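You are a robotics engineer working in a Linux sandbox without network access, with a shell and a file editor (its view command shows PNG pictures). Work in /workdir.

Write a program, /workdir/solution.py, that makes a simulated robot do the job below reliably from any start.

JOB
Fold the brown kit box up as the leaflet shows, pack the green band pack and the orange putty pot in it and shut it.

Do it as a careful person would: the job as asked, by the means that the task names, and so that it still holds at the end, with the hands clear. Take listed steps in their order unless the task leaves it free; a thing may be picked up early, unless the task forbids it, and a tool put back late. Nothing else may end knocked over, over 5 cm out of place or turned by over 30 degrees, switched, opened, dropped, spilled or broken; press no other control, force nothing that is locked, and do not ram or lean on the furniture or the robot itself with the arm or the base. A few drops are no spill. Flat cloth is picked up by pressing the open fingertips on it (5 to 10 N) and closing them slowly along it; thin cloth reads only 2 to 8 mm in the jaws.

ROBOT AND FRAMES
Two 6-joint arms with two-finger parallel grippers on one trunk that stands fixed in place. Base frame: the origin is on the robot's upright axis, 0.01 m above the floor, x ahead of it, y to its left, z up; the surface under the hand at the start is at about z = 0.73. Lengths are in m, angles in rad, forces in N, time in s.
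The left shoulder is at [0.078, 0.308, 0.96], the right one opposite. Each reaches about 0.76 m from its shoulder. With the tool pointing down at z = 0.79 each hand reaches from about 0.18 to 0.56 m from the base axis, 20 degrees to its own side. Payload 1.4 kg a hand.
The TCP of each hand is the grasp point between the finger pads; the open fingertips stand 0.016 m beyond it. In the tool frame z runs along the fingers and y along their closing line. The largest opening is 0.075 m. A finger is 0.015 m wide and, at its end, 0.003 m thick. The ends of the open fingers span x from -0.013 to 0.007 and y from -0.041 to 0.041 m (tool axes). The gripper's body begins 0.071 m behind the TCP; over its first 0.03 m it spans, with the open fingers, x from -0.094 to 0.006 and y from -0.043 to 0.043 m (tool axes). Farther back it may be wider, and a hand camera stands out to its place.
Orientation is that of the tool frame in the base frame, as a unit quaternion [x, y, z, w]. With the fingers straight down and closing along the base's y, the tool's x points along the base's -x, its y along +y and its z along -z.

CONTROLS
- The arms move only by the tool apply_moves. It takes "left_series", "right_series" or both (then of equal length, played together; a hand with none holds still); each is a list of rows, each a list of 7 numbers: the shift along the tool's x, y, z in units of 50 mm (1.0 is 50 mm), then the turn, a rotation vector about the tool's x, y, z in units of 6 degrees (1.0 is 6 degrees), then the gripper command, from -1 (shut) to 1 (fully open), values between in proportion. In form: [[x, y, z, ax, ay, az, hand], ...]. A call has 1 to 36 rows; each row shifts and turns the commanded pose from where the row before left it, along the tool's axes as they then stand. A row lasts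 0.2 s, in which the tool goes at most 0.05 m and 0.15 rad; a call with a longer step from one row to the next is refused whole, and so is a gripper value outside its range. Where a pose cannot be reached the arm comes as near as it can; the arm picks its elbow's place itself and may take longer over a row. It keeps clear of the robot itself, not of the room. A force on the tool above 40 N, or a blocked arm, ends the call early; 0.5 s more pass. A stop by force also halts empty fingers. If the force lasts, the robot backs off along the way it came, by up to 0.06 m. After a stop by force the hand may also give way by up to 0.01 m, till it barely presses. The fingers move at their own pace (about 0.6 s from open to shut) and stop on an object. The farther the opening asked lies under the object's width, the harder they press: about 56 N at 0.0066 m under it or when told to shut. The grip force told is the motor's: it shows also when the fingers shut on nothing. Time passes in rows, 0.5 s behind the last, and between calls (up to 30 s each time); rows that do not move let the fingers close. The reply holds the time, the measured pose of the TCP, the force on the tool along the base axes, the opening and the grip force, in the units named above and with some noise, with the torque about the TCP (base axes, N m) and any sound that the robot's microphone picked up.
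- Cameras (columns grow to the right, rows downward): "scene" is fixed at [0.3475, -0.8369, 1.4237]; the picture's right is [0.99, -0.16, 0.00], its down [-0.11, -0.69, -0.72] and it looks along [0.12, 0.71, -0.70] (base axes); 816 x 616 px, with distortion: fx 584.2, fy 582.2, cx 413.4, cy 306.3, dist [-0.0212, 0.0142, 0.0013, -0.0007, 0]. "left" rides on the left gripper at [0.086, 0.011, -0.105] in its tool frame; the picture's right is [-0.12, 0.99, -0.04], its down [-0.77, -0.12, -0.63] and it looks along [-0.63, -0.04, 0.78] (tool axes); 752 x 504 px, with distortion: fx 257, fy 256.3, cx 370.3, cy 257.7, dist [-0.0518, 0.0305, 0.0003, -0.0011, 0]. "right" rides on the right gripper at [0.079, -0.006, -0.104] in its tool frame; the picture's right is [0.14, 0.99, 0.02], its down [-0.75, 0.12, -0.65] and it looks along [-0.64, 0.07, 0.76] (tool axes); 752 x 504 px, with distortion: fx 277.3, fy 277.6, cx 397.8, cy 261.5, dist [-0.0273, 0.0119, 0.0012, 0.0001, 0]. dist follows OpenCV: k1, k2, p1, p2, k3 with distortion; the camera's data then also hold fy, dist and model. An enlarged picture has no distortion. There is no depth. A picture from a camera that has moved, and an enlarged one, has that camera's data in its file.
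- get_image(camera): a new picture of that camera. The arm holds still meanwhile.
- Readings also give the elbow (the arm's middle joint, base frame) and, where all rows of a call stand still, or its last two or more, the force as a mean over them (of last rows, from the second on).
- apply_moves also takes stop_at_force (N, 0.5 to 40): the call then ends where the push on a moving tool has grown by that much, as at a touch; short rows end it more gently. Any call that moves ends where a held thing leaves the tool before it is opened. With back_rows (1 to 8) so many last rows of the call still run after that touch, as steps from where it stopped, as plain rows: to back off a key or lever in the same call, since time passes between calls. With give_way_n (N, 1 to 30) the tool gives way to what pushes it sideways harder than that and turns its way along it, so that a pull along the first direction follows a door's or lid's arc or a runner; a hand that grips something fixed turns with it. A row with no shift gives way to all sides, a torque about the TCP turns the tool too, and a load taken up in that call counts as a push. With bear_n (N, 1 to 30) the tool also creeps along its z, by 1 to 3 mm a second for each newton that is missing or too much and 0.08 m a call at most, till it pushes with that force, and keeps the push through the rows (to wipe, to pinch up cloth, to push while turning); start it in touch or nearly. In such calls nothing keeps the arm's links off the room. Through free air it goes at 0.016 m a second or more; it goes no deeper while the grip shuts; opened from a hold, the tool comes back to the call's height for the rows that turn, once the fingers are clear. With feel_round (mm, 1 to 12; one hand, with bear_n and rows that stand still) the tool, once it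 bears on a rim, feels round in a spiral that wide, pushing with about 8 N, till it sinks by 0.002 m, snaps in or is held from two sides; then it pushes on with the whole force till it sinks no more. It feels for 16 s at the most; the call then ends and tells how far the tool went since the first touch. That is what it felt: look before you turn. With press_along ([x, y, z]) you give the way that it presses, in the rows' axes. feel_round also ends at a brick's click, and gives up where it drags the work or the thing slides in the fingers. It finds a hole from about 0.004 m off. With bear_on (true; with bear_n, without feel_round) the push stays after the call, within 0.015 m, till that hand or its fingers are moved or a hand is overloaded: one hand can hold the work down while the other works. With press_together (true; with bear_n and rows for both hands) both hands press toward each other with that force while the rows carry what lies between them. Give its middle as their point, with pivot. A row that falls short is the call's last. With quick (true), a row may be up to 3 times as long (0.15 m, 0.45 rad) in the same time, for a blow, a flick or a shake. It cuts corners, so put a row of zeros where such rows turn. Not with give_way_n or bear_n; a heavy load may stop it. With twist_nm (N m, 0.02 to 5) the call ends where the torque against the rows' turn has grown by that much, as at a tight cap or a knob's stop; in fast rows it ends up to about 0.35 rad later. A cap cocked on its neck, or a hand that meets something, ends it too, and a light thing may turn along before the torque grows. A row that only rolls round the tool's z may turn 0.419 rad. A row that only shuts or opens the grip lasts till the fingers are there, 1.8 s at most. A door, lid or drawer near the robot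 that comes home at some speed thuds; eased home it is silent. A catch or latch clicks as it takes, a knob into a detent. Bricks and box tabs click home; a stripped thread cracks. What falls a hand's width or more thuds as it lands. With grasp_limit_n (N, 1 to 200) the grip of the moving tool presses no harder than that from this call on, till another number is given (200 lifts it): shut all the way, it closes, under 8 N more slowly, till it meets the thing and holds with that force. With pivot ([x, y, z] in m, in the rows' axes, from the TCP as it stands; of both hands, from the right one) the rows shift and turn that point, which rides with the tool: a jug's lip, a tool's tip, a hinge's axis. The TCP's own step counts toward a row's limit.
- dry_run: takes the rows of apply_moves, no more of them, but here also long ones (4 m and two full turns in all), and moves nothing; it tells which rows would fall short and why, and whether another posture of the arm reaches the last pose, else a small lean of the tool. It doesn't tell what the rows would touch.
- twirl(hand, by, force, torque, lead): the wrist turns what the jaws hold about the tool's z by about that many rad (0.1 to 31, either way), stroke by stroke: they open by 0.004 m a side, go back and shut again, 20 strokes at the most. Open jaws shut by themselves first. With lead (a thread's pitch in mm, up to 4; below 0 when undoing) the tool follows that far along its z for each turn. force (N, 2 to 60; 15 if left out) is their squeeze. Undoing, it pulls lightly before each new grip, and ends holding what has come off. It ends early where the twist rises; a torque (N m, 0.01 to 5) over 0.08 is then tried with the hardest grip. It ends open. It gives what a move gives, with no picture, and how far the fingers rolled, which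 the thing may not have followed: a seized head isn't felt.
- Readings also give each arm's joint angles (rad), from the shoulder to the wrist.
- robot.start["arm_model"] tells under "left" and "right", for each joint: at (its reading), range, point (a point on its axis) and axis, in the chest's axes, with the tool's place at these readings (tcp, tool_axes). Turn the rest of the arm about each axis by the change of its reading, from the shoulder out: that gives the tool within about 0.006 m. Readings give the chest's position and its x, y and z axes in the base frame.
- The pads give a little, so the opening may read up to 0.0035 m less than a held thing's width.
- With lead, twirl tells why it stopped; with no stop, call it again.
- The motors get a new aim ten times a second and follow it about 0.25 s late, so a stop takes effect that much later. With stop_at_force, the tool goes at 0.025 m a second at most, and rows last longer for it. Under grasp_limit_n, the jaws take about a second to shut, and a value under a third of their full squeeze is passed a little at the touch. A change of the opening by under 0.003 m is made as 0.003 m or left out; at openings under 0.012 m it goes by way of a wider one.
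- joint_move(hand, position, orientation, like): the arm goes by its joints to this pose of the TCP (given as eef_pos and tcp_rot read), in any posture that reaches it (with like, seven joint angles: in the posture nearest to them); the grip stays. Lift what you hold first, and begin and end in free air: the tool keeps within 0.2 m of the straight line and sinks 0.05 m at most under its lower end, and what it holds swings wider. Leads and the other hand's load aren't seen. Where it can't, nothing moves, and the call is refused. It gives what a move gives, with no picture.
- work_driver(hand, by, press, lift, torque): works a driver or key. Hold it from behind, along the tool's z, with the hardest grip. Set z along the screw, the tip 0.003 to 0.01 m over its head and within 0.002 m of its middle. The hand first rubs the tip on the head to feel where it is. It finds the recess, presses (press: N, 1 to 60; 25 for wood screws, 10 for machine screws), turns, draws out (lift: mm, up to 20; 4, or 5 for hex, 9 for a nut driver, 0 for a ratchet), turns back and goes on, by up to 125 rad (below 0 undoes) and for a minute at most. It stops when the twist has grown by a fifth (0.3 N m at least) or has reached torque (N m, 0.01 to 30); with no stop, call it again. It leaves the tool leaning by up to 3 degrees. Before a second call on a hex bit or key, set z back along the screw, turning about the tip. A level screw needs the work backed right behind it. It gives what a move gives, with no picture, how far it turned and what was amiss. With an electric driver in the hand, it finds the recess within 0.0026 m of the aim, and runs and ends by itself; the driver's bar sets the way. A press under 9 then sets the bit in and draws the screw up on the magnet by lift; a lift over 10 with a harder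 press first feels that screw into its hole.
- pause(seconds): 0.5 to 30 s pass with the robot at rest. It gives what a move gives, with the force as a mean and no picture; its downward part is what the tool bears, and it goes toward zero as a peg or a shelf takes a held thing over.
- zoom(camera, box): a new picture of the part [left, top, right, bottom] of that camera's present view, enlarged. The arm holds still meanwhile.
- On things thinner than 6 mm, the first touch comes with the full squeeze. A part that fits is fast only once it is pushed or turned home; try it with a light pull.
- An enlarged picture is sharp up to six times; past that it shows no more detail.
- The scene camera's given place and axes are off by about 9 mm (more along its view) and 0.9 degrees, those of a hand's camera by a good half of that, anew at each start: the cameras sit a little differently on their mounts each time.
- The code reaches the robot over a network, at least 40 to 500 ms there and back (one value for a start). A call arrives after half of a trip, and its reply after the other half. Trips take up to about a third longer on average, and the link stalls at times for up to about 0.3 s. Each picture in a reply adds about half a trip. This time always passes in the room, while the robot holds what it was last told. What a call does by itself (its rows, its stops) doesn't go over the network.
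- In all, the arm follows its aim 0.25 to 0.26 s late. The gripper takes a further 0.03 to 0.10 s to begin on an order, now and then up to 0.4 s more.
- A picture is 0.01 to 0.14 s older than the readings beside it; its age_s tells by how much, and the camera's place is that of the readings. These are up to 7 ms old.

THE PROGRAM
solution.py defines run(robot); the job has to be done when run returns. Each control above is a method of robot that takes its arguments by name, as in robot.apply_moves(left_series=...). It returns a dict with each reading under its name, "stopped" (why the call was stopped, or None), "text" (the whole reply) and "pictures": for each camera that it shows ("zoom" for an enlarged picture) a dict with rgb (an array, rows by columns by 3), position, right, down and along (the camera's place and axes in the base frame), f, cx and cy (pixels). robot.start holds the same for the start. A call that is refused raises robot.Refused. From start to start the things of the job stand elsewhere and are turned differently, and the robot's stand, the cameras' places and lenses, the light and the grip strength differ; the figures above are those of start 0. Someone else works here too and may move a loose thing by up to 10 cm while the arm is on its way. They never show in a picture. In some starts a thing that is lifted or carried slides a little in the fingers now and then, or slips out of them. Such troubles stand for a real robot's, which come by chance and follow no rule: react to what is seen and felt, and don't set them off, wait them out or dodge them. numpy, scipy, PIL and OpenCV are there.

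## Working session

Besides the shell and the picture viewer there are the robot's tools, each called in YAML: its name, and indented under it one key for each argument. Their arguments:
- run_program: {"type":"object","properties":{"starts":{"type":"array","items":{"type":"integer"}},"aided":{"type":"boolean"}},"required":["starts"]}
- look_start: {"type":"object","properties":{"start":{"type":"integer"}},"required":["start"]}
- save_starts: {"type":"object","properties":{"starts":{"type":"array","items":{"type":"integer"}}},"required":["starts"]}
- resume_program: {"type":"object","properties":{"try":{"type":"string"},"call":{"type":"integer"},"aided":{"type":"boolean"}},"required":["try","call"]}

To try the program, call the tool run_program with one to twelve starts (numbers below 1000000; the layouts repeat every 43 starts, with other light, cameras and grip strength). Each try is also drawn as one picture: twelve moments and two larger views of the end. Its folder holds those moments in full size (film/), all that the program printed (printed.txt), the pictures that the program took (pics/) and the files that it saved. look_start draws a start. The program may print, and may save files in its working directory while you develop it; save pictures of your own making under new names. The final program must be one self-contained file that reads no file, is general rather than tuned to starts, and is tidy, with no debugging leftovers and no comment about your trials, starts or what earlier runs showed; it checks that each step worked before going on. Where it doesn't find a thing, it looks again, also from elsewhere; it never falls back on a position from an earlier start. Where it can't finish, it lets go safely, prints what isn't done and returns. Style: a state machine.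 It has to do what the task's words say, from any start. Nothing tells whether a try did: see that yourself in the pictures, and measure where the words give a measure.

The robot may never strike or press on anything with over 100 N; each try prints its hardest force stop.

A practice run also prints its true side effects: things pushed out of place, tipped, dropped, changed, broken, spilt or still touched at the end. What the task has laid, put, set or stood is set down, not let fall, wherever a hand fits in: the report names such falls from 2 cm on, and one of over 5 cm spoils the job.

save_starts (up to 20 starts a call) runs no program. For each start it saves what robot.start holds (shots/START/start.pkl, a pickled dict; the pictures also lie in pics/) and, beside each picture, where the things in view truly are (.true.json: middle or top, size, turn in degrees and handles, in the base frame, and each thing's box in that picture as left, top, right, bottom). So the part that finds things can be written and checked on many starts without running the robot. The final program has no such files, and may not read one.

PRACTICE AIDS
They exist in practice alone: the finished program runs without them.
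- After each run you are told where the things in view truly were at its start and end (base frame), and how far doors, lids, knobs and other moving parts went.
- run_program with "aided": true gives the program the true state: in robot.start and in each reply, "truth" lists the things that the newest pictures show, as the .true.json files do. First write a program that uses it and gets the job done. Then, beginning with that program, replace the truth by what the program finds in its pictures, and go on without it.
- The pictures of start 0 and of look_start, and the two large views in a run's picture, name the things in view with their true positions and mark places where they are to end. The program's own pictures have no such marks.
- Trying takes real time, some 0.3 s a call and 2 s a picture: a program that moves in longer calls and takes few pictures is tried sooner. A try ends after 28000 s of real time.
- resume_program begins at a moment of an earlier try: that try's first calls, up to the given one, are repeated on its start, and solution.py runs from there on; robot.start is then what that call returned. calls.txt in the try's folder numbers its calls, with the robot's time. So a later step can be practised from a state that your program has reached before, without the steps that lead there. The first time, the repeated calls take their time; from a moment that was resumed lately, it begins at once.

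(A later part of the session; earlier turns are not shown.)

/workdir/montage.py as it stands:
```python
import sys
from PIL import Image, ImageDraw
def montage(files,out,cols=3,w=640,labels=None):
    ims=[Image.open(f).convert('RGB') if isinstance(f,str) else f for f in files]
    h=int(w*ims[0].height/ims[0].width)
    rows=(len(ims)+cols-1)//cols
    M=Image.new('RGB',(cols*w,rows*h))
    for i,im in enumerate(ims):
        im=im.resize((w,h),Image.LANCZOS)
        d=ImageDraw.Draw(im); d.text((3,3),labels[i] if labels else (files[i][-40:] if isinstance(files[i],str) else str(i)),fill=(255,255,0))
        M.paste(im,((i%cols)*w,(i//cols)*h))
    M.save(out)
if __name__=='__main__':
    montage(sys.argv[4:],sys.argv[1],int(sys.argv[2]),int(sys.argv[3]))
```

View /workdir/tmp/m.png

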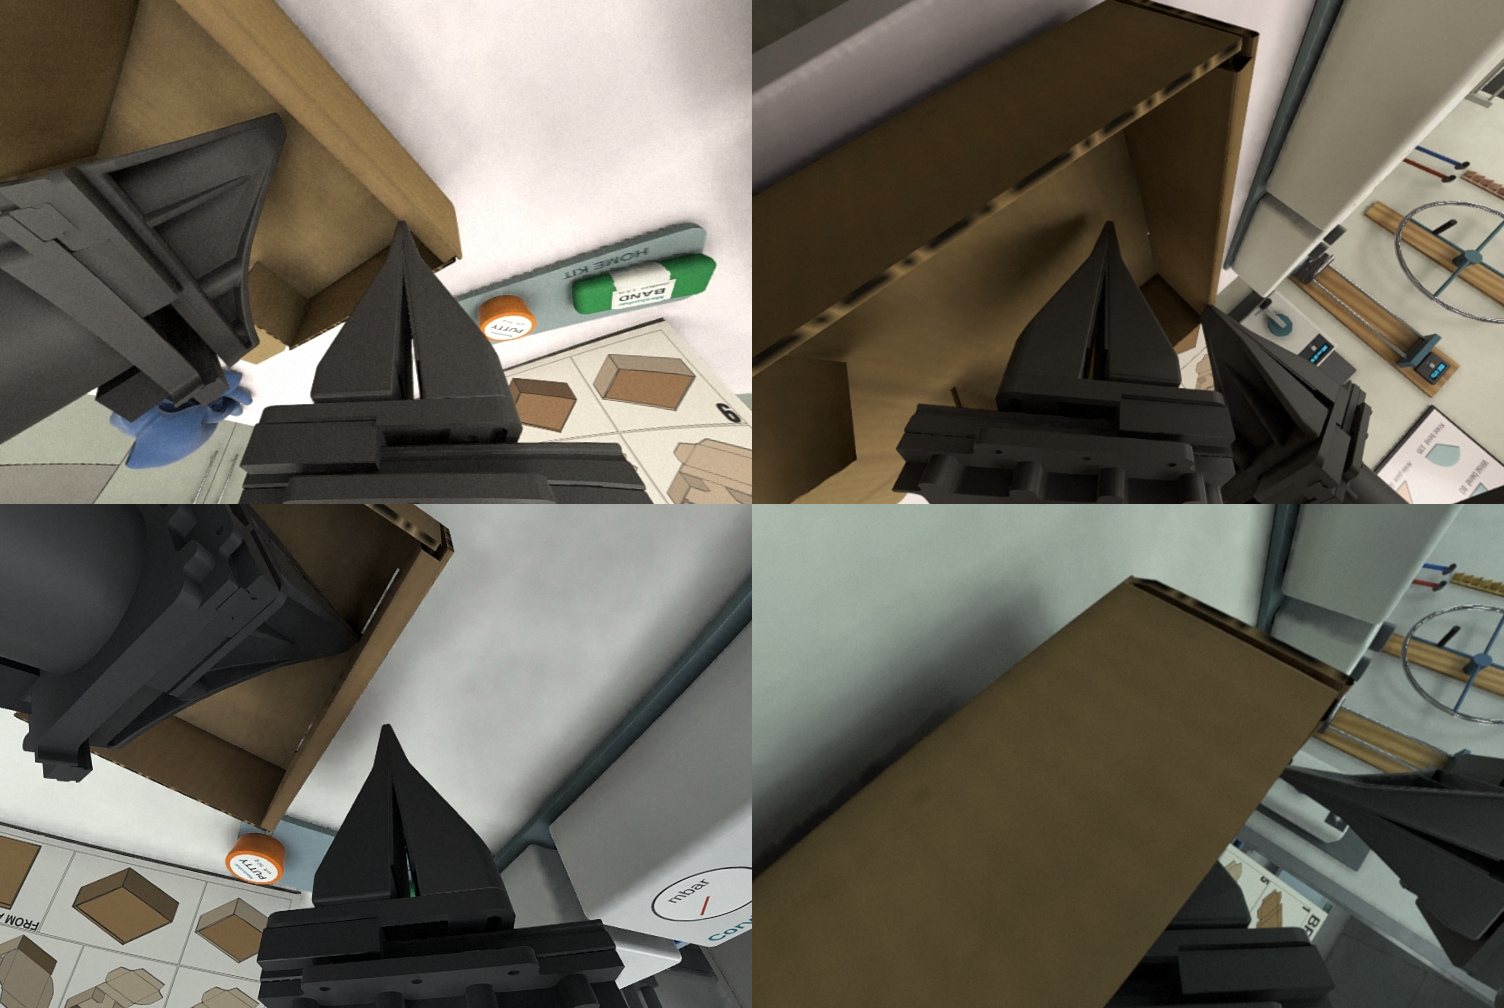

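```bash
cd /workdir && W=170 ./B 091:20 690 846 | grep -v "Peer$" | cut -c1-170; echo; W=200 ./B 091:25 19 220 -v | grep -v "Peer$\|drive" | cut -c1-200
```

```text
#695 fit r 0.79 1 4 -4 1 rim=81/73 inner=99/106
#708 fit r 0.72 1 2 -4 0 rim=81/73 inner=99/106 flap=72/71 CK CK
#708 roomiest 23.3 1 Grip left near at0 f-1 p-0 g0
#712 fit l 0.65 2 5 -4 1 rim=81/73 inner=99/106
#717 fit ls 0.79 2 7 -4 1 rim=81/73 inner=99/106
#717 Prise right lid at7 f-1 p2 g73
#719 fit l 0.70 2 8 -4 1 rim=81/73 inner=99/106
#726 fit r 0.74 1 5 -2 1 rim=81/73 inner=99/106
#742 fit r 0.67 1 5 -2 1 rim=81/73 inner=99/106 lid=15/15 CK
#742 Poke right lid at-1 f-1 p5 s-0.0 g0 Clamp left front at-24 f1 p-2 l3 g32
#746 fit l 0.69 1 7 -4 1 rim=81/73 inner=99/106
#751 fit r 0.66 1 5 -4 0 rim=81/73 inner=99/106
#756 A back=13 lid=36 flap=71
#759 A back=73 lid=18
#763 fit lr 0.61 -3 7 -3 2 front=90/54 rim=81/44 inner=99/70 back=28/28 lid=16/16 near=90/85 nfe=90/84 nbe=81/88 CK CK
#766 item orang 0.97 [655 -21 751] 0 [655 -39 770] -157.0 0
#766 item green 1.0 [704 83 749] 64 [707 67 767] -116.0 0
#768 item green 1.0 [707 84 751] 64 [707 67 767] -116.0 0
#768 item orang 1.0 [660 -24 751] 0 [655 -39 770] -157.0 0
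#768 Take right orang e25 s0 t11 l46 r0 a-3 g75
#768 Put right -26,-22 y-20 l35 r-1 [47.5 30.8 3.2]
#772 item orang 1.0 [665 -45 751] 0 [655 -39 770] -157.0 0
#772 roomiest 11.1 17 Take right orang e23 s0 t8 l45 r-0 a-3 g75
#772 roomiest 4.0 9 Put right -27,-15 y-4 l35 r-1 [45.2 43.4 4]
#774 item orang 0.97 [664 -44 751] 0 [655 -39 770] -157.0 0 CK784
#784 roomiest 6.8 10 Put right 42,0 y3 l28 r0 [15.9 73.1 17.3]
#786 in hand 0.49 [4.8 0.5 0.6] [-0.3 -1.5 -0]
#787 fit r 0.50 -5 2 -3 1 front=89/54 rim=81/44 inner=99/70 near=90/85 nfe=90/84 nbe=80/88 ffe=89/84 fw=0/94
#792 item orang 0.92 [424 27 743] 0 [418 31 763] 174.0 0
#796 item green 1.0 [703 83 749] 64 [707 67 767] -116.0 0
#796 Take left green e0 s130 t1 l30 r-8 a-19 g69
#796 Put left -37,-7 y-95 l30 r-1 [28.4 14.9 7.2]
#796 Nudge left v39 t76 l60
#798 item green 1.0 [702 77 753] 64 [707 67 767] -116.0 0 CK806
#808 item green 1.0 [675 93 748] 68 [679 80 767] -112.0 0
#808 Take left green e0 s130 t-0 l29 r-2 a-12 g68
#808 Put left -37,3 y-95 l28 r-1 [30.4 22.8 7.2]
#808 Nudge left v6 t-0 l51
#810 item green 1.0 [673 89 748] 68 [679 80 767] -112.0 0 CK819
#823 item green 0.49 [569 137 744] 61 [573 129 757] -124.0 0
#826 item green 1.0 [582 123 744] 56 [573 129 757] -124.0 0
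#826 Take left green e0 s0 t-1 l26 r-5 a-17 g69
#826 Put left -37,1 y-94 l26 r-1 [31.6 27.2 7]
#829 item green 1.0 [572 139 743] 58 [573 129 757] -124.0 0 CK838
#838 roomiest 5.4 5 Put left -36,-2 y-94 l27 r-1 [33.4 24.8 6]
#840 in hand 0.98 [5 1.6 -2.1] [1 -1.5 0.8]
#841 fit l 0.21 -3 4 -3 -10 front=89/50 rim=81/44 inner=99/69 near=90/85 nfe=90/83 nbe=81/88 far=89/84 ffe=89/82 fw=-10~3/94
#841 TROUBLE the box does not look as expected
#842 roomiest 5.5 5 Put left -36,-7 y-94 l27 r-1 [32.5 15 5.9]
#844 in hand 0.96 [0.7 1.1 -0.1] [0.9 -0.3 0.7]
#845 fit l 0.24 18 8 -3 -12 front=89/50 rim=81/44 inner=99/69 near=90/85 nfe=90/83 nbe=80/88 far=89/84 ffe=89/82
#845 TROUBLE the box does not look as expected
#846 roomiest 5.4 5 Put left -36,-6 y-95 l27 r-1 [31.3 16.6 6.2]

#21 item green 1.0 [502 -3 746] 102 [525 -2 755] 107.0 0
#21 item orang 1.0 [506 -139 748] 0 [513 -126 758] 170.0 0
#21 covered 0 CK
#21 planned Prise right far at9 f1 p21 g44 Hold left [21 65] lean [-8 20] x [-0 0.9]
#25 fit l 0.93 [253 -181] 6 -8 -8 1 0 
#31 t72.4 left tip [21 59.7 1.2] lag [-1.6 2 3.7] F [-1.5 4.8 9.4] gap 0.0 41.0 tilt [-8 19.5]
#32 t74.2 left tip [18.2 67.3 -2.9] lag [22.9 -38.1 18.3] F [1.4 -2.6 24.9] gap 0.0 40.4 tilt [-7.5 18.6]
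#34 fit r 0.87 [253 -179] 6 -8 -6 1 0 
#38 t83.3 right tip [130 -5.3 3.5] lag [-0.7 -2 3.5] F [-3.7 -3.9 9.7] gap 43.8 0.0 tilt [6.8 -20]
#43 t88.8 right tip [111.5 -7.7 0.2] lag [64.2 6.5 -5.3] F [10.6 -1.4 7.5] gap 45.0 5.3 tilt [7.7 -19.3]
#46 t96.3 right tip [50.5 -10.3 39.5] lag [-0 1.2 -0.4] F [3.7 0.4 -2] gap 44.0 0.0 tilt [18.6 -17.9]
#49 fit r 0.89 [249 -178] 4 -7 -7 2 1 far=-0~4/0 CK
#49 planned Prise right far at1 f1 p25 g40 Hold left [21 65] lean [-8 20] x [-0 0.9]
#51 fit r 0.91 [249 -178] 3 -7 -7 1 0 
#56 t114.3 right tip [130.2 4.3 2.8] lag [-2.3 -0.3 4.5] F [-4.9 -4.6 11.5] gap 39.8 0.1 tilt [6.8 -24]
#61 t120.0 right tip [113.1 1 0.2] lag [67.9 9.5 -3.8] F [18.5 -0.9 4.8] gap 41.2 7.1 tilt [7.4 -22.7]
#64 t127.6 right tip [50.2 -3.9 37.9] lag [1.4 1.5 -0.8] F [3.4 -0.4 -1.9] gap 40.0 0.1 tilt [18.9 -20.8]
#67 fit r 0.89 [246 -176] 1 -6 -7 3 0 far=-1~6/0
#75 fit lr 0.76 [247 -176] 0 -5 -7 3 -1 far=-1/0
#75 item green 0.83 [520 -20 748] 106
#75 item orang 1.0 [516 -141 746] 0 CK
#75 planned Prise left far at-4 f1 p-34 g63 Hold right [64 -65] lean [7 -27] x [-1 0]
#77 fit r 0.94 [243 -174] -0 -9 -5 4 -1 
#82 t175.3 right tip [58.6 -64.3 1.4] lag [-1.6 -0.1 3.8] F [-0.8 -2.5 9.9] gap 0.0 40.9 tilt [7.1 -27.3]
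#83 t177.2 right tip [60.1 -67.6 -1.2] lag [-38.2 38.7 30.2] F [-0.1 0.2 25.2] gap 0.0 40.2 tilt [6.4 -26.4]
#86 fit l 0.89 [243 -178] -0 -9 -9 3 -1 
#92 t192.9 left tip [121.6 -1.1 3.7] lag [0.7 1.8 4.1] F [1.4 0.4 7.5] gap 62.8 0.2 tilt [5.6 31.9]
#97 t198.6 left tip [99.8 3.8 2.7] lag [75.4 -31.5 3] F [11.7 0.6 8.7] gap 64.0 6.4 tilt [7.6 31.6]
#98 TEXT stopped in row 1 (right hand): the arm was blocked (hand on something outside); the commanded pose is now the measured one ['stopped in row 1 (right hand): the arm was blocked (hand on someth
#98 TROUBLE a move was cut short
#112 fit lr 0.85 [244 -181] 2 -7 -8 4 0 far=-1/1
#112 item green 1.0 [516 -13 748] 104
#112 item orang 0.97 [512 -138 746] 0
#112 planned Prise left far at-43 f1 p-23 g50 Hold right [9 -14] lean [-2 -28] x [-0.2 0.9]
#114 fit r 0.85 [244 -177] 1 -7 -4 4 -1 
#118 t259.6 right tip [7 -5.9 4.5] lag [-2.5 2.5 3.5] F [-1.9 -2.3 8.4] gap 0.0 36.4 tilt [-1.5 -28.8]
#119 t261.4 right tip [7.4 -13.3 0.3] lag [1.9 46.9 33.1] F [1.4 6.4 19.7] gap 0.0 35.9 tilt [-1.8 -27]
#122 fit l 0.88 [242 -179] 1 -9 -7 4 -1 
#129 t278.3 left tip [126.6 38.1 1.7] lag [0 1.6 5.6] F [0.9 0.8 6.1] gap 50.0 0.0 tilt [6 22.6]
#134 t283.7 left tip [107 41 1.9] lag [71.8 -25.8 -4] F [14.1 -0.4 7.5] gap 51.2 6.6 tilt [8 22]
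#137 t291.4 left tip [97.6 41.7 34.3] lag [58.9 -18.7 -5.3] F [15.5 -3.1 3.1] gap 51.2 5.8 tilt [8 22.4]
#140 fit l 0.80 [239 -180] 2 -12 -7 4 -1 far=9/19 CK
#140 planned Push right far at12 f1 p24 g75 Hold left [65 54] lean [11 32] x [-1 0.1]
#144 fit l 0.88 [242 -180] 1 -9 -6 4 -2 
#150 t313.2 left tip [58.1 52.5 0.1] lag [-2.5 -0.4 4.2] F [-3.6 4.2 6.4] gap 0.0 39.0 tilt [11.6 32.7]
#151 t315.4 left tip [58.6 60.6 -6.7] lag [-7.1 -55.7 45.4] F [-0.4 -2.8 24] gap 0.0 38.8 tilt [10.3 31]
#153 fit r 0.87 [246 -178] 2 -4 -3 4 -1 
#155 fit r 0.89 [246 -178] 3 -4 -3 4 0 
#159 t327.8 right tip [55.5 -8.1 45.8] lag [4 -2.8 -3.7] F [3.6 -1.2 -2.3] gap 75.0 0.0 tilt [11.1 -23.4]
#164 t336.7 right tip [19.7 -8 26] lag [-1.4 0.1 1.2] F [-3 0 1.5] gap 75.0 0.1 tilt [6.7 -23.4]
#168 fit r 0.43 [231 -163] -6 -8 -3 3 0 far=17~10/18 ffe=-0~7/-1 fbe=0~3/-0
#168 TROUBLE the box does not look as expected
#179 fit lr 0.86 [232 -165] -6 -7 -8 3 0 far=19/18 ffe=-5/-1 fbe=-2/-0
#179 item green 0.65 [508 -15 748] 119
#179 item orang 1.0 [509 -135 746] 0
#179 planned Push right far at13 f1 p22 g40 Hold left [53 65] lean [9 26] x [-0.8 -0.4]
#183 fit l 0.85 [232 -165] -7 -7 -8 2 -1 ffe=-5/-1
#189 t426.4 left tip [46.5 62 2.7] lag [-3 -0.6 5.7] F [-2.4 2.4 6.2] gap 0.0 40.8 tilt [9.8 27]
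#190 t428.4 left tip [46 69.1 -4.2] lag [-6.1 -51.5 42.4] F [1.2 -1.7 25.7] gap 0.0 40.7 tilt [8.8 24.9]
#192 fit r 0.86 [235 -163] -7 -4 -5 2 -1 ffe=-5/-1
#196 t439.5 right tip [89.7 -11.3 31.6] lag [22.9 -2.8 -6.8] F [9.3 -0.6 -7.8] gap 40.6 2.9 tilt [7.5 -20.6]
#204 t451.5 right tip [40.5 -15.6 18.4] lag [19.6 2.5 1.1] F [5.1 -1.9 3.7] gap 40.4 2.6 tilt [5.9 -19]
#208 fit r 0.53 [214 -131] -24 -7 -5 2 0 far=42/42 ffe=-1/-4 fbe=1/-0 CK
#208 planned Push left far at-60 f-1 p-34 g68 Hold right [62 -32] lean [14 -28] x [0.1 -0.9]
#213 fit r 0.74 [214 -135] -26 -7 -9 2 -2 
#217 t494.1 right tip [62.8 -26.2 3] lag [0.6 -2.5 1.2] F [-0.7 -3.4 10.4] gap 0.0 41.2 tilt [14.3 -27.1]
#218 t495.6 right tip [63.4 -29.4 1.8] lag [-8.8 25.5 11.3] F [0.4 -0.2 21.2] gap 0.0 40.7 tilt [13.6 -26.8]
```

```bash
cd /workdir && rm -f tmp/m.png; grep -n "^7[45][0-9]" runs/091_start20/calls.txt | cut -c1-200 | sed -n 6,22p; ls runs/091_start20/pics | grep png | awk -F_ '$1>795 && $1<830' | tr '\n' ' '; python3 montage.py tmp/m.png 3 640 $(ls runs/091_start20/pics/*.png | awk -F'[/_]' '$5>=803 && $5<=825' | head -6) runs/091_start25/pics/000_scene.png runs/091_start25/film/0[36]*.png
```

```text
745:745 1509.9 s apply_moves
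746:746 1510.2 s get_image
747:747 1511.7 s apply_moves
748:748 1512.7 s apply_moves
749:749 1517.0 s apply_moves
750:750 1521.2 s apply_moves
751:751 1521.6 s get_image
752:752 1523.1 s apply_moves
753:753 1524.1 s apply_moves
754:754 1526.3 s apply_moves
755:755 1532.2 s apply_moves
756:756 1532.5 s get_image
757:757 1536.6 s apply_moves
758:758 1541.5 s pause
759:759 1541.8 s get_image
799_right.png 803_left.png 808_right.png 813_right.png 816_right.png 820_left.png 821_right.png 824_left.png 826_left.png 
```

View /workdir/tmp/m.png

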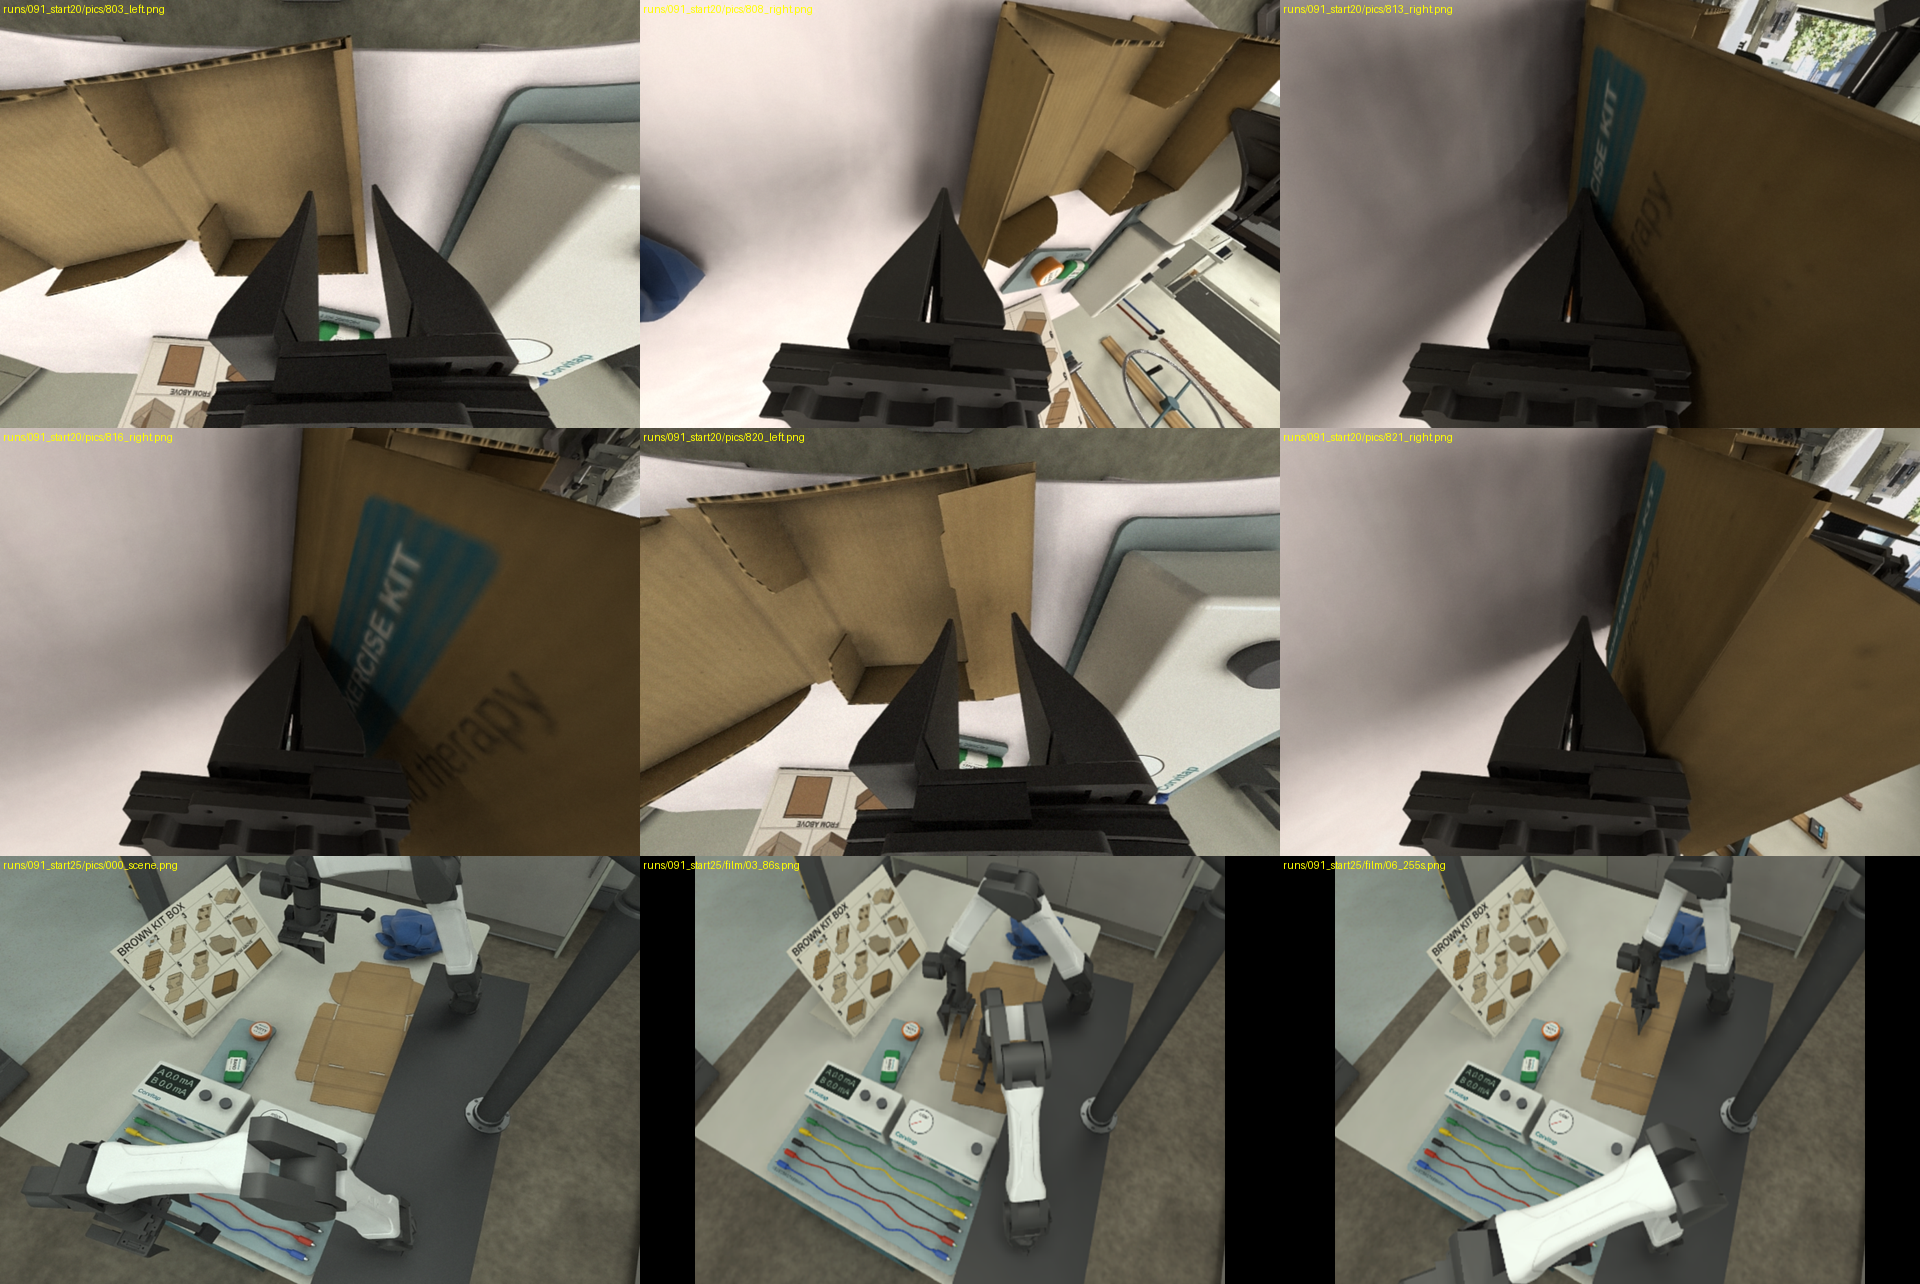

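```bash
cd /workdir && for d in runs/089_start* runs/09[01]_start*; do n=$(grep -n "Clamp" $d/log.txt | head -1 | cut -d: -f1); [ -n "$n" ] && { echo -n "${d:5} "; tail -n +$n $d/log.txt | sed '/CK/q' | grep -o "Clamp.*g32\|A back.*\|rim=[0-9/]*\|tilt[0-9]\+\|back=[0-9~]*/[0-9]*\|lid=[0-9~]*/[0-9]*" | uniq | sed 's/Clamp left front//; s/ g32//; s/ flap=.*//; s/rim=8.\//r/' | tr '\n' ' '; echo; }; done; awk -F'[# ]' '$2>=150 && $2<=168 || $2>=192 && $2<=204' runs/091_start25/log.txt | cut -c1-150 | grep -v stand;  W=200 ./B 091:25 208 400 -v | grep -v "Peer$\|drive\|item\|F \[.*\] gap 0.0.*XX" | cut -c1-130
```

```text
089_start1  at-2 f1 p-2 l8 A back=12 lid=38 A back=90 lid=19 back=42/40 lid=16/18 
089_start10  at-3 f1 p-2 l7 r88 A back=12 lid=35 A back=90 lid=18 r87 back=39/39 lid=17/17 
089_start12  at-19 f1 p-4 l4 r87 A back=13 lid=40 A back=91 lid=21 r87 back=45/44 lid=20/20 
089_start17  at-2 f1 p-2 l8 r88 tilt1 r88 A back=11 lid=35 A back=91 lid=16 r86 back=39/39 lid=14/15 
089_start19  at-24 f1 p-4 l4 A back=13 lid=35 A back=90 lid=18 r76 back=44/42 lid=15/17 
089_start2  at-0 f1 p-2 l8 A back=10 lid=37 A back=91 lid=20 back=44/41 lid=17/19 
089_start4  at-16 f1 p-6 l4 A back=13 lid=37 A back=90 lid=21 back=44/42 lid=18/19 
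089_start6  at-24 f1 p-4 l3 A back=14 lid=37 A back=90 lid=19 back=42/43 lid=18/18 
089_start7  at1 f1 p15 l0 lid=31/17 A back=12 lid=42 A back=90 lid=22 back=42/42 lid=20/20 
089_start8  at-19 f1 p-4 l4 A back=13 lid=38 A back=90 lid=21 back=42/42 lid=20/20 
090_start10  at-1 f1 p0 l7 r87 tilt1 r88 tilt1 r88 A back=14 lid=35 A back=91 lid=20 r87 back=36/41 lid=25/18 
090_start15  at-18 f1 p-4 l4 A back=13 lid=39 A back=90 lid=20 back=40/41 lid=20/19 
090_start18  at-1 f1 p2 l9 r86 A back=11 lid=36 A back=91 lid=18 back=42/40 lid=15/17 
090_start43  at-18 f1 p-5 l3 A back=13 lid=40 A back=90 lid=22 back=42/42 lid=20/20 
090_start46  at-17 f1 p-5 l5 A back=14 lid=36 A back=90 lid=19 back=40/41 lid=17/18 
090_start54  at-22 f1 p-4 l4 A back=13 lid=40 A back=91 lid=21 r76 back=41/41 lid=19/19 
090_start56  at-22 f1 p-6 l3 r85 A back=14 lid=40 A back=91 lid=20 back=44/42 lid=17/19 
090_start57  at-23 f1 p-5 l4 tilt1 A back=13 lid=37 A back=89 lid=15 r76 back=40/39 lid=15/15 
090_start59  at0 f1 p-1 l7 A back=13 lid=36 A back=90 lid=18 back=37/40 lid=19/17 
090_start8  at-0 f1 p-3 l3 A back=10 lid=43 A back=90 lid=21 back=41/42 lid=18/20 
091_start20  at-24 f1 p-2 l3 r73 A back=13 lid=36 A back=73 lid=18 r44 back=28/28 lid=16/16 
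091_start21  at-25 f1 p-4 l5 A back=12 lid=38 A back=91 lid=20 back=41/41 lid=18/19 
091_start22  at-23 f1 p-4 l4 r89 r90 A back=13 lid=38 A back=91 lid=21 r89 back=42/42 lid=19/20 
091_start23  at-20 f1 p-5 l4 A back=11 lid=46 A back=90 lid=23 back=45/44 lid=20/22 
091_start24  at-17 f1 p-4 l4 A back=13 lid=36 A back=90 lid=17 r76 back=40/40 lid=14/16 
091_start26  at-20 f1 p-4 l4 r92 tilt1 r93 A back=15 lid=40 A back=91 lid=21 r92 back=41/42 lid=20/20 
091_start27  at-14 f1 p-1 l6 r88 A back=12 lid=34 A back=91 lid=19 r88 back=42/41 lid=15/18 
091_start28  at-11 f1 p-2 l7 tilt1 A back=12 lid=36 A back=91 lid=20 back=39/40 lid=19/19 
091_start29  at-26 f1 p-4 l4 A back=14 lid=41 A back=91 lid=22 back=44/43 lid=19/21 
091_start30  at-23 f1 p-5 l5 r87 tilt1 r89 tilt1 r89 A back=14 lid=41 A back=91 lid=21 r87 back=42/43 lid=20/20 
#150 t313.2 left tip [58.1 52.5  0.1] lag [-2.5 -0.4  4.2] F [-3.6  4.2  6.4] gap 0.0 39.0 tilt [11.6 32.7]
#150 felt 1.6
#151 t315.4 left tip [58.6 60.6 -6.7] lag [ -7.1 -55.7  45.4] F [-0.4 -2.8 24. ] gap 0.0 38.8 tilt [10.3 31. ]
#153 fit r 0.87 [ 246. -178.] 2 d [-4. -3.  4.] -1  
#155 fit r 0.89 [ 246. -178.] 3 d [-4. -3.  4.] 0  
#158 lowered 1
#159 t327.8 right tip [55.5 -8.1 45.8] lag [ 4.  -2.8 -3.7] F [ 3.6 -1.2 -2.3] gap 75.0 0.0 tilt [ 11.1 -23.4]
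#160 drive 76 96 3.4 9
#161 drive 112 129 1.4 5
#162 drive 145 144 0.0 1
#163 drive 153 152 0.1 1
#164 t336.7 right tip [19.7 -8.  26. ] lag [-1.4  0.1  1.2] F [-3.   0.   1.5] gap 75.0 0.1 tilt [  6.7 -23.4]
#168 fit r 0.43 [ 231. -163.] -6 d [-8. -3.  3.] 0  far=17~10/18 ffe=-0~7/-1 fbe=0~3/-0
#168 TROUBLE the box does not look as expected
#192 fit r 0.86 [ 235. -163.] -7 d [-4. -5.  2.] -1  ffe=-5/-1
#195 lowered 0
#196 t439.5 right tip [ 89.7 -11.3  31.6] lag [22.9 -2.8 -6.8] F [ 9.3 -0.6 -7.8] gap 40.6 2.9 tilt [  7.5 -20.6]
#197 drive 76 73 3.4 5
#198 drive 89 88 3.7 6
#199 drive 104 102 3.8 8
#200 drive 118 107 4.0 9
#201 drive 123 121 5.1 9
#202 drive 137 143 5.3 7
#203 drive 153 157 4.7 9
#204 t451.5 right tip [ 40.5 -15.6  18.4] lag [19.6  2.5  1.1] F [ 5.1 -1.9  3.7] gap 40.4 2.6 tilt [  5.9 -19. ]
#208 fit r 0.53 [214 -131] -24 -7 -5 2 0 far=42/42 ffe=-1/-4 fbe=1/-0 CK
#208 planned Push left far at-60 f-1 p-34 g68 Hold right [62 -32] lean [14 -28] x [0.1 -0.9]
#213 fit r 0.74 [214 -135] -26 -7 -9 2 -2 
#217 t494.1 right tip [62.8 -26.2 3] lag [0.6 -2.5 1.2] F [-0.7 -3.4 10.4] gap 0.0 41.2 tilt [14.3 -27.1]
#218 t495.6 right tip [63.4 -29.4 1.8] lag [-8.8 25.5 11.3] F [0.4 -0.2 21.2] gap 0.0 40.7 tilt [13.6 -26.8]
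#221 fit l 0.72 [213 -135] -25 -8 -9 2 -1 
#225 t511.6 left tip [63.6 55.6 35.1] lag [3.7 1.3 -5.7] F [7.4 -1 -5.1] gap 68.0 1.0 tilt [9.3 32.6]
#234 t524.7 left tip [32.5 62.6 18.2] lag [34.1 -8.7 9.2] F [8.3 1 4.1] gap 68.4 3.4 tilt [3.3 30.2]
#238 fit l 0.72 [197 -142] -16 -7 -6 3 -2 far=47/48 ffe=-3/-4 fbe=2~7/-0 CK
#238 planned Push left far at-60 f1 p-38 g51 Hold right [65 -46] lean [12 -32] x [0 -0.8]
#243 fit r 0.76 [196 -144] -16 -8 -8 2 -2 
#247 t553.3 right tip [65.3 -41.9 3.6] lag [-0.7 -2.1 1.5] F [0.7 -3.6 12.7] gap 0.0 40.6 tilt [12.2 -31.5]
#248 t554.7 right tip [66.6 -44.7 1.9] lag [-11.7 26.5 12.9] F [-1.9 0.6 22.3] gap 0.0 40.8 tilt [11.8 -31]
#251 fit l 0.78 [196 -143] -15 -8 -7 2 -1 
#255 t570.6 left tip [71 56.9 34] lag [9.4 -0.8 -4.2] F [7.8 -3 -4.4] gap 51.2 1.5 tilt [9.1 35.1]
#277 t596.7 left tip [55.8 62.9 34.4] lag [71.1 -15 -1.5] F [19.1 1.4 1.4] gap 52.4 8.2 tilt [3.3 33.5]
#280 fit l 0.78 [196 -143] -12 -8 -5 3 -1 far=49/51 ffe=-5~3/-4 fbe=-5/-5 CK
#280 planned Push left far at-60 f1 p-38 g41 Hold right [65 -46] lean [12 -32] x [0 -0.8]
#282 fit l 0.82 [197 -144] -12 -7 -5 3 -1 
#286 t611.6 left tip [75.8 56.8 32.8] lag [8.7 -1.1 -4.7] F [8.4 -2.1 -4.4] gap 41.2 1.8 tilt [9.3 34.9]
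#308 t637.7 left tip [64.5 61.5 36.1] lag [70.6 -15.5 -2.2] F [15.4 2.4 -0.7] gap 42.2 8.6 tilt [3.3 33.7]
#311 fit l 0.81 [198 -144] -11 -8 -6 3 -1 far=52/52 ffe=-4/-4 fbe=-5/-5 CK
#311 planned Push left far at-60 f1 p-38 g40 Hold right [65 -46] lean [12 -32] x [0 -0.8]
#313 fit l 0.79 [199 -144] -11 -7 -6 3 -1 
#317 t652.9 left tip [75.9 55.7 33.4] lag [8.4 -2.2 -4] F [6.2 -1.3 -4.3] gap 41.0 1.5 tilt [9.3 34.6]
#339 t679.3 left tip [63.7 60.6 35.9] lag [69.9 -17.1 -1.3] F [18.2 -1.2 -2.2] gap 42.2 9.0 tilt [3.5 33.6]
#342 fit l 0.81 [199 -144] -10 -8 -6 3 0 far=52/52 ffe=-5/-4 fbe=-5/-5 CK
#342 planned Push left far at-60 f1 p-38 g42 Hold right [65 -46] lean [12 -32] x [0 -0.8]
#344 fit l 0.77 [200 -144] -10 -7 -6 3 0 
#348 t693.4 left tip [75.9 55 34.7] lag [9.2 -2.9 -2.8] F [6.9 -3 -4.3] gap 41.2 1.8 tilt [9.5 34.8]
#370 t719.8 left tip [61.9 60.2 36.4] lag [69.8 -18.6 0.8] F [16.4 -0.5 2.9] gap 42.2 7.3 tilt [3.4 33.9]
#373 fit l 0.78 [201 -145] -10 -7 -7 3 -1 far=53/52 ffe=-4/-4 fbe=-5/-5
```

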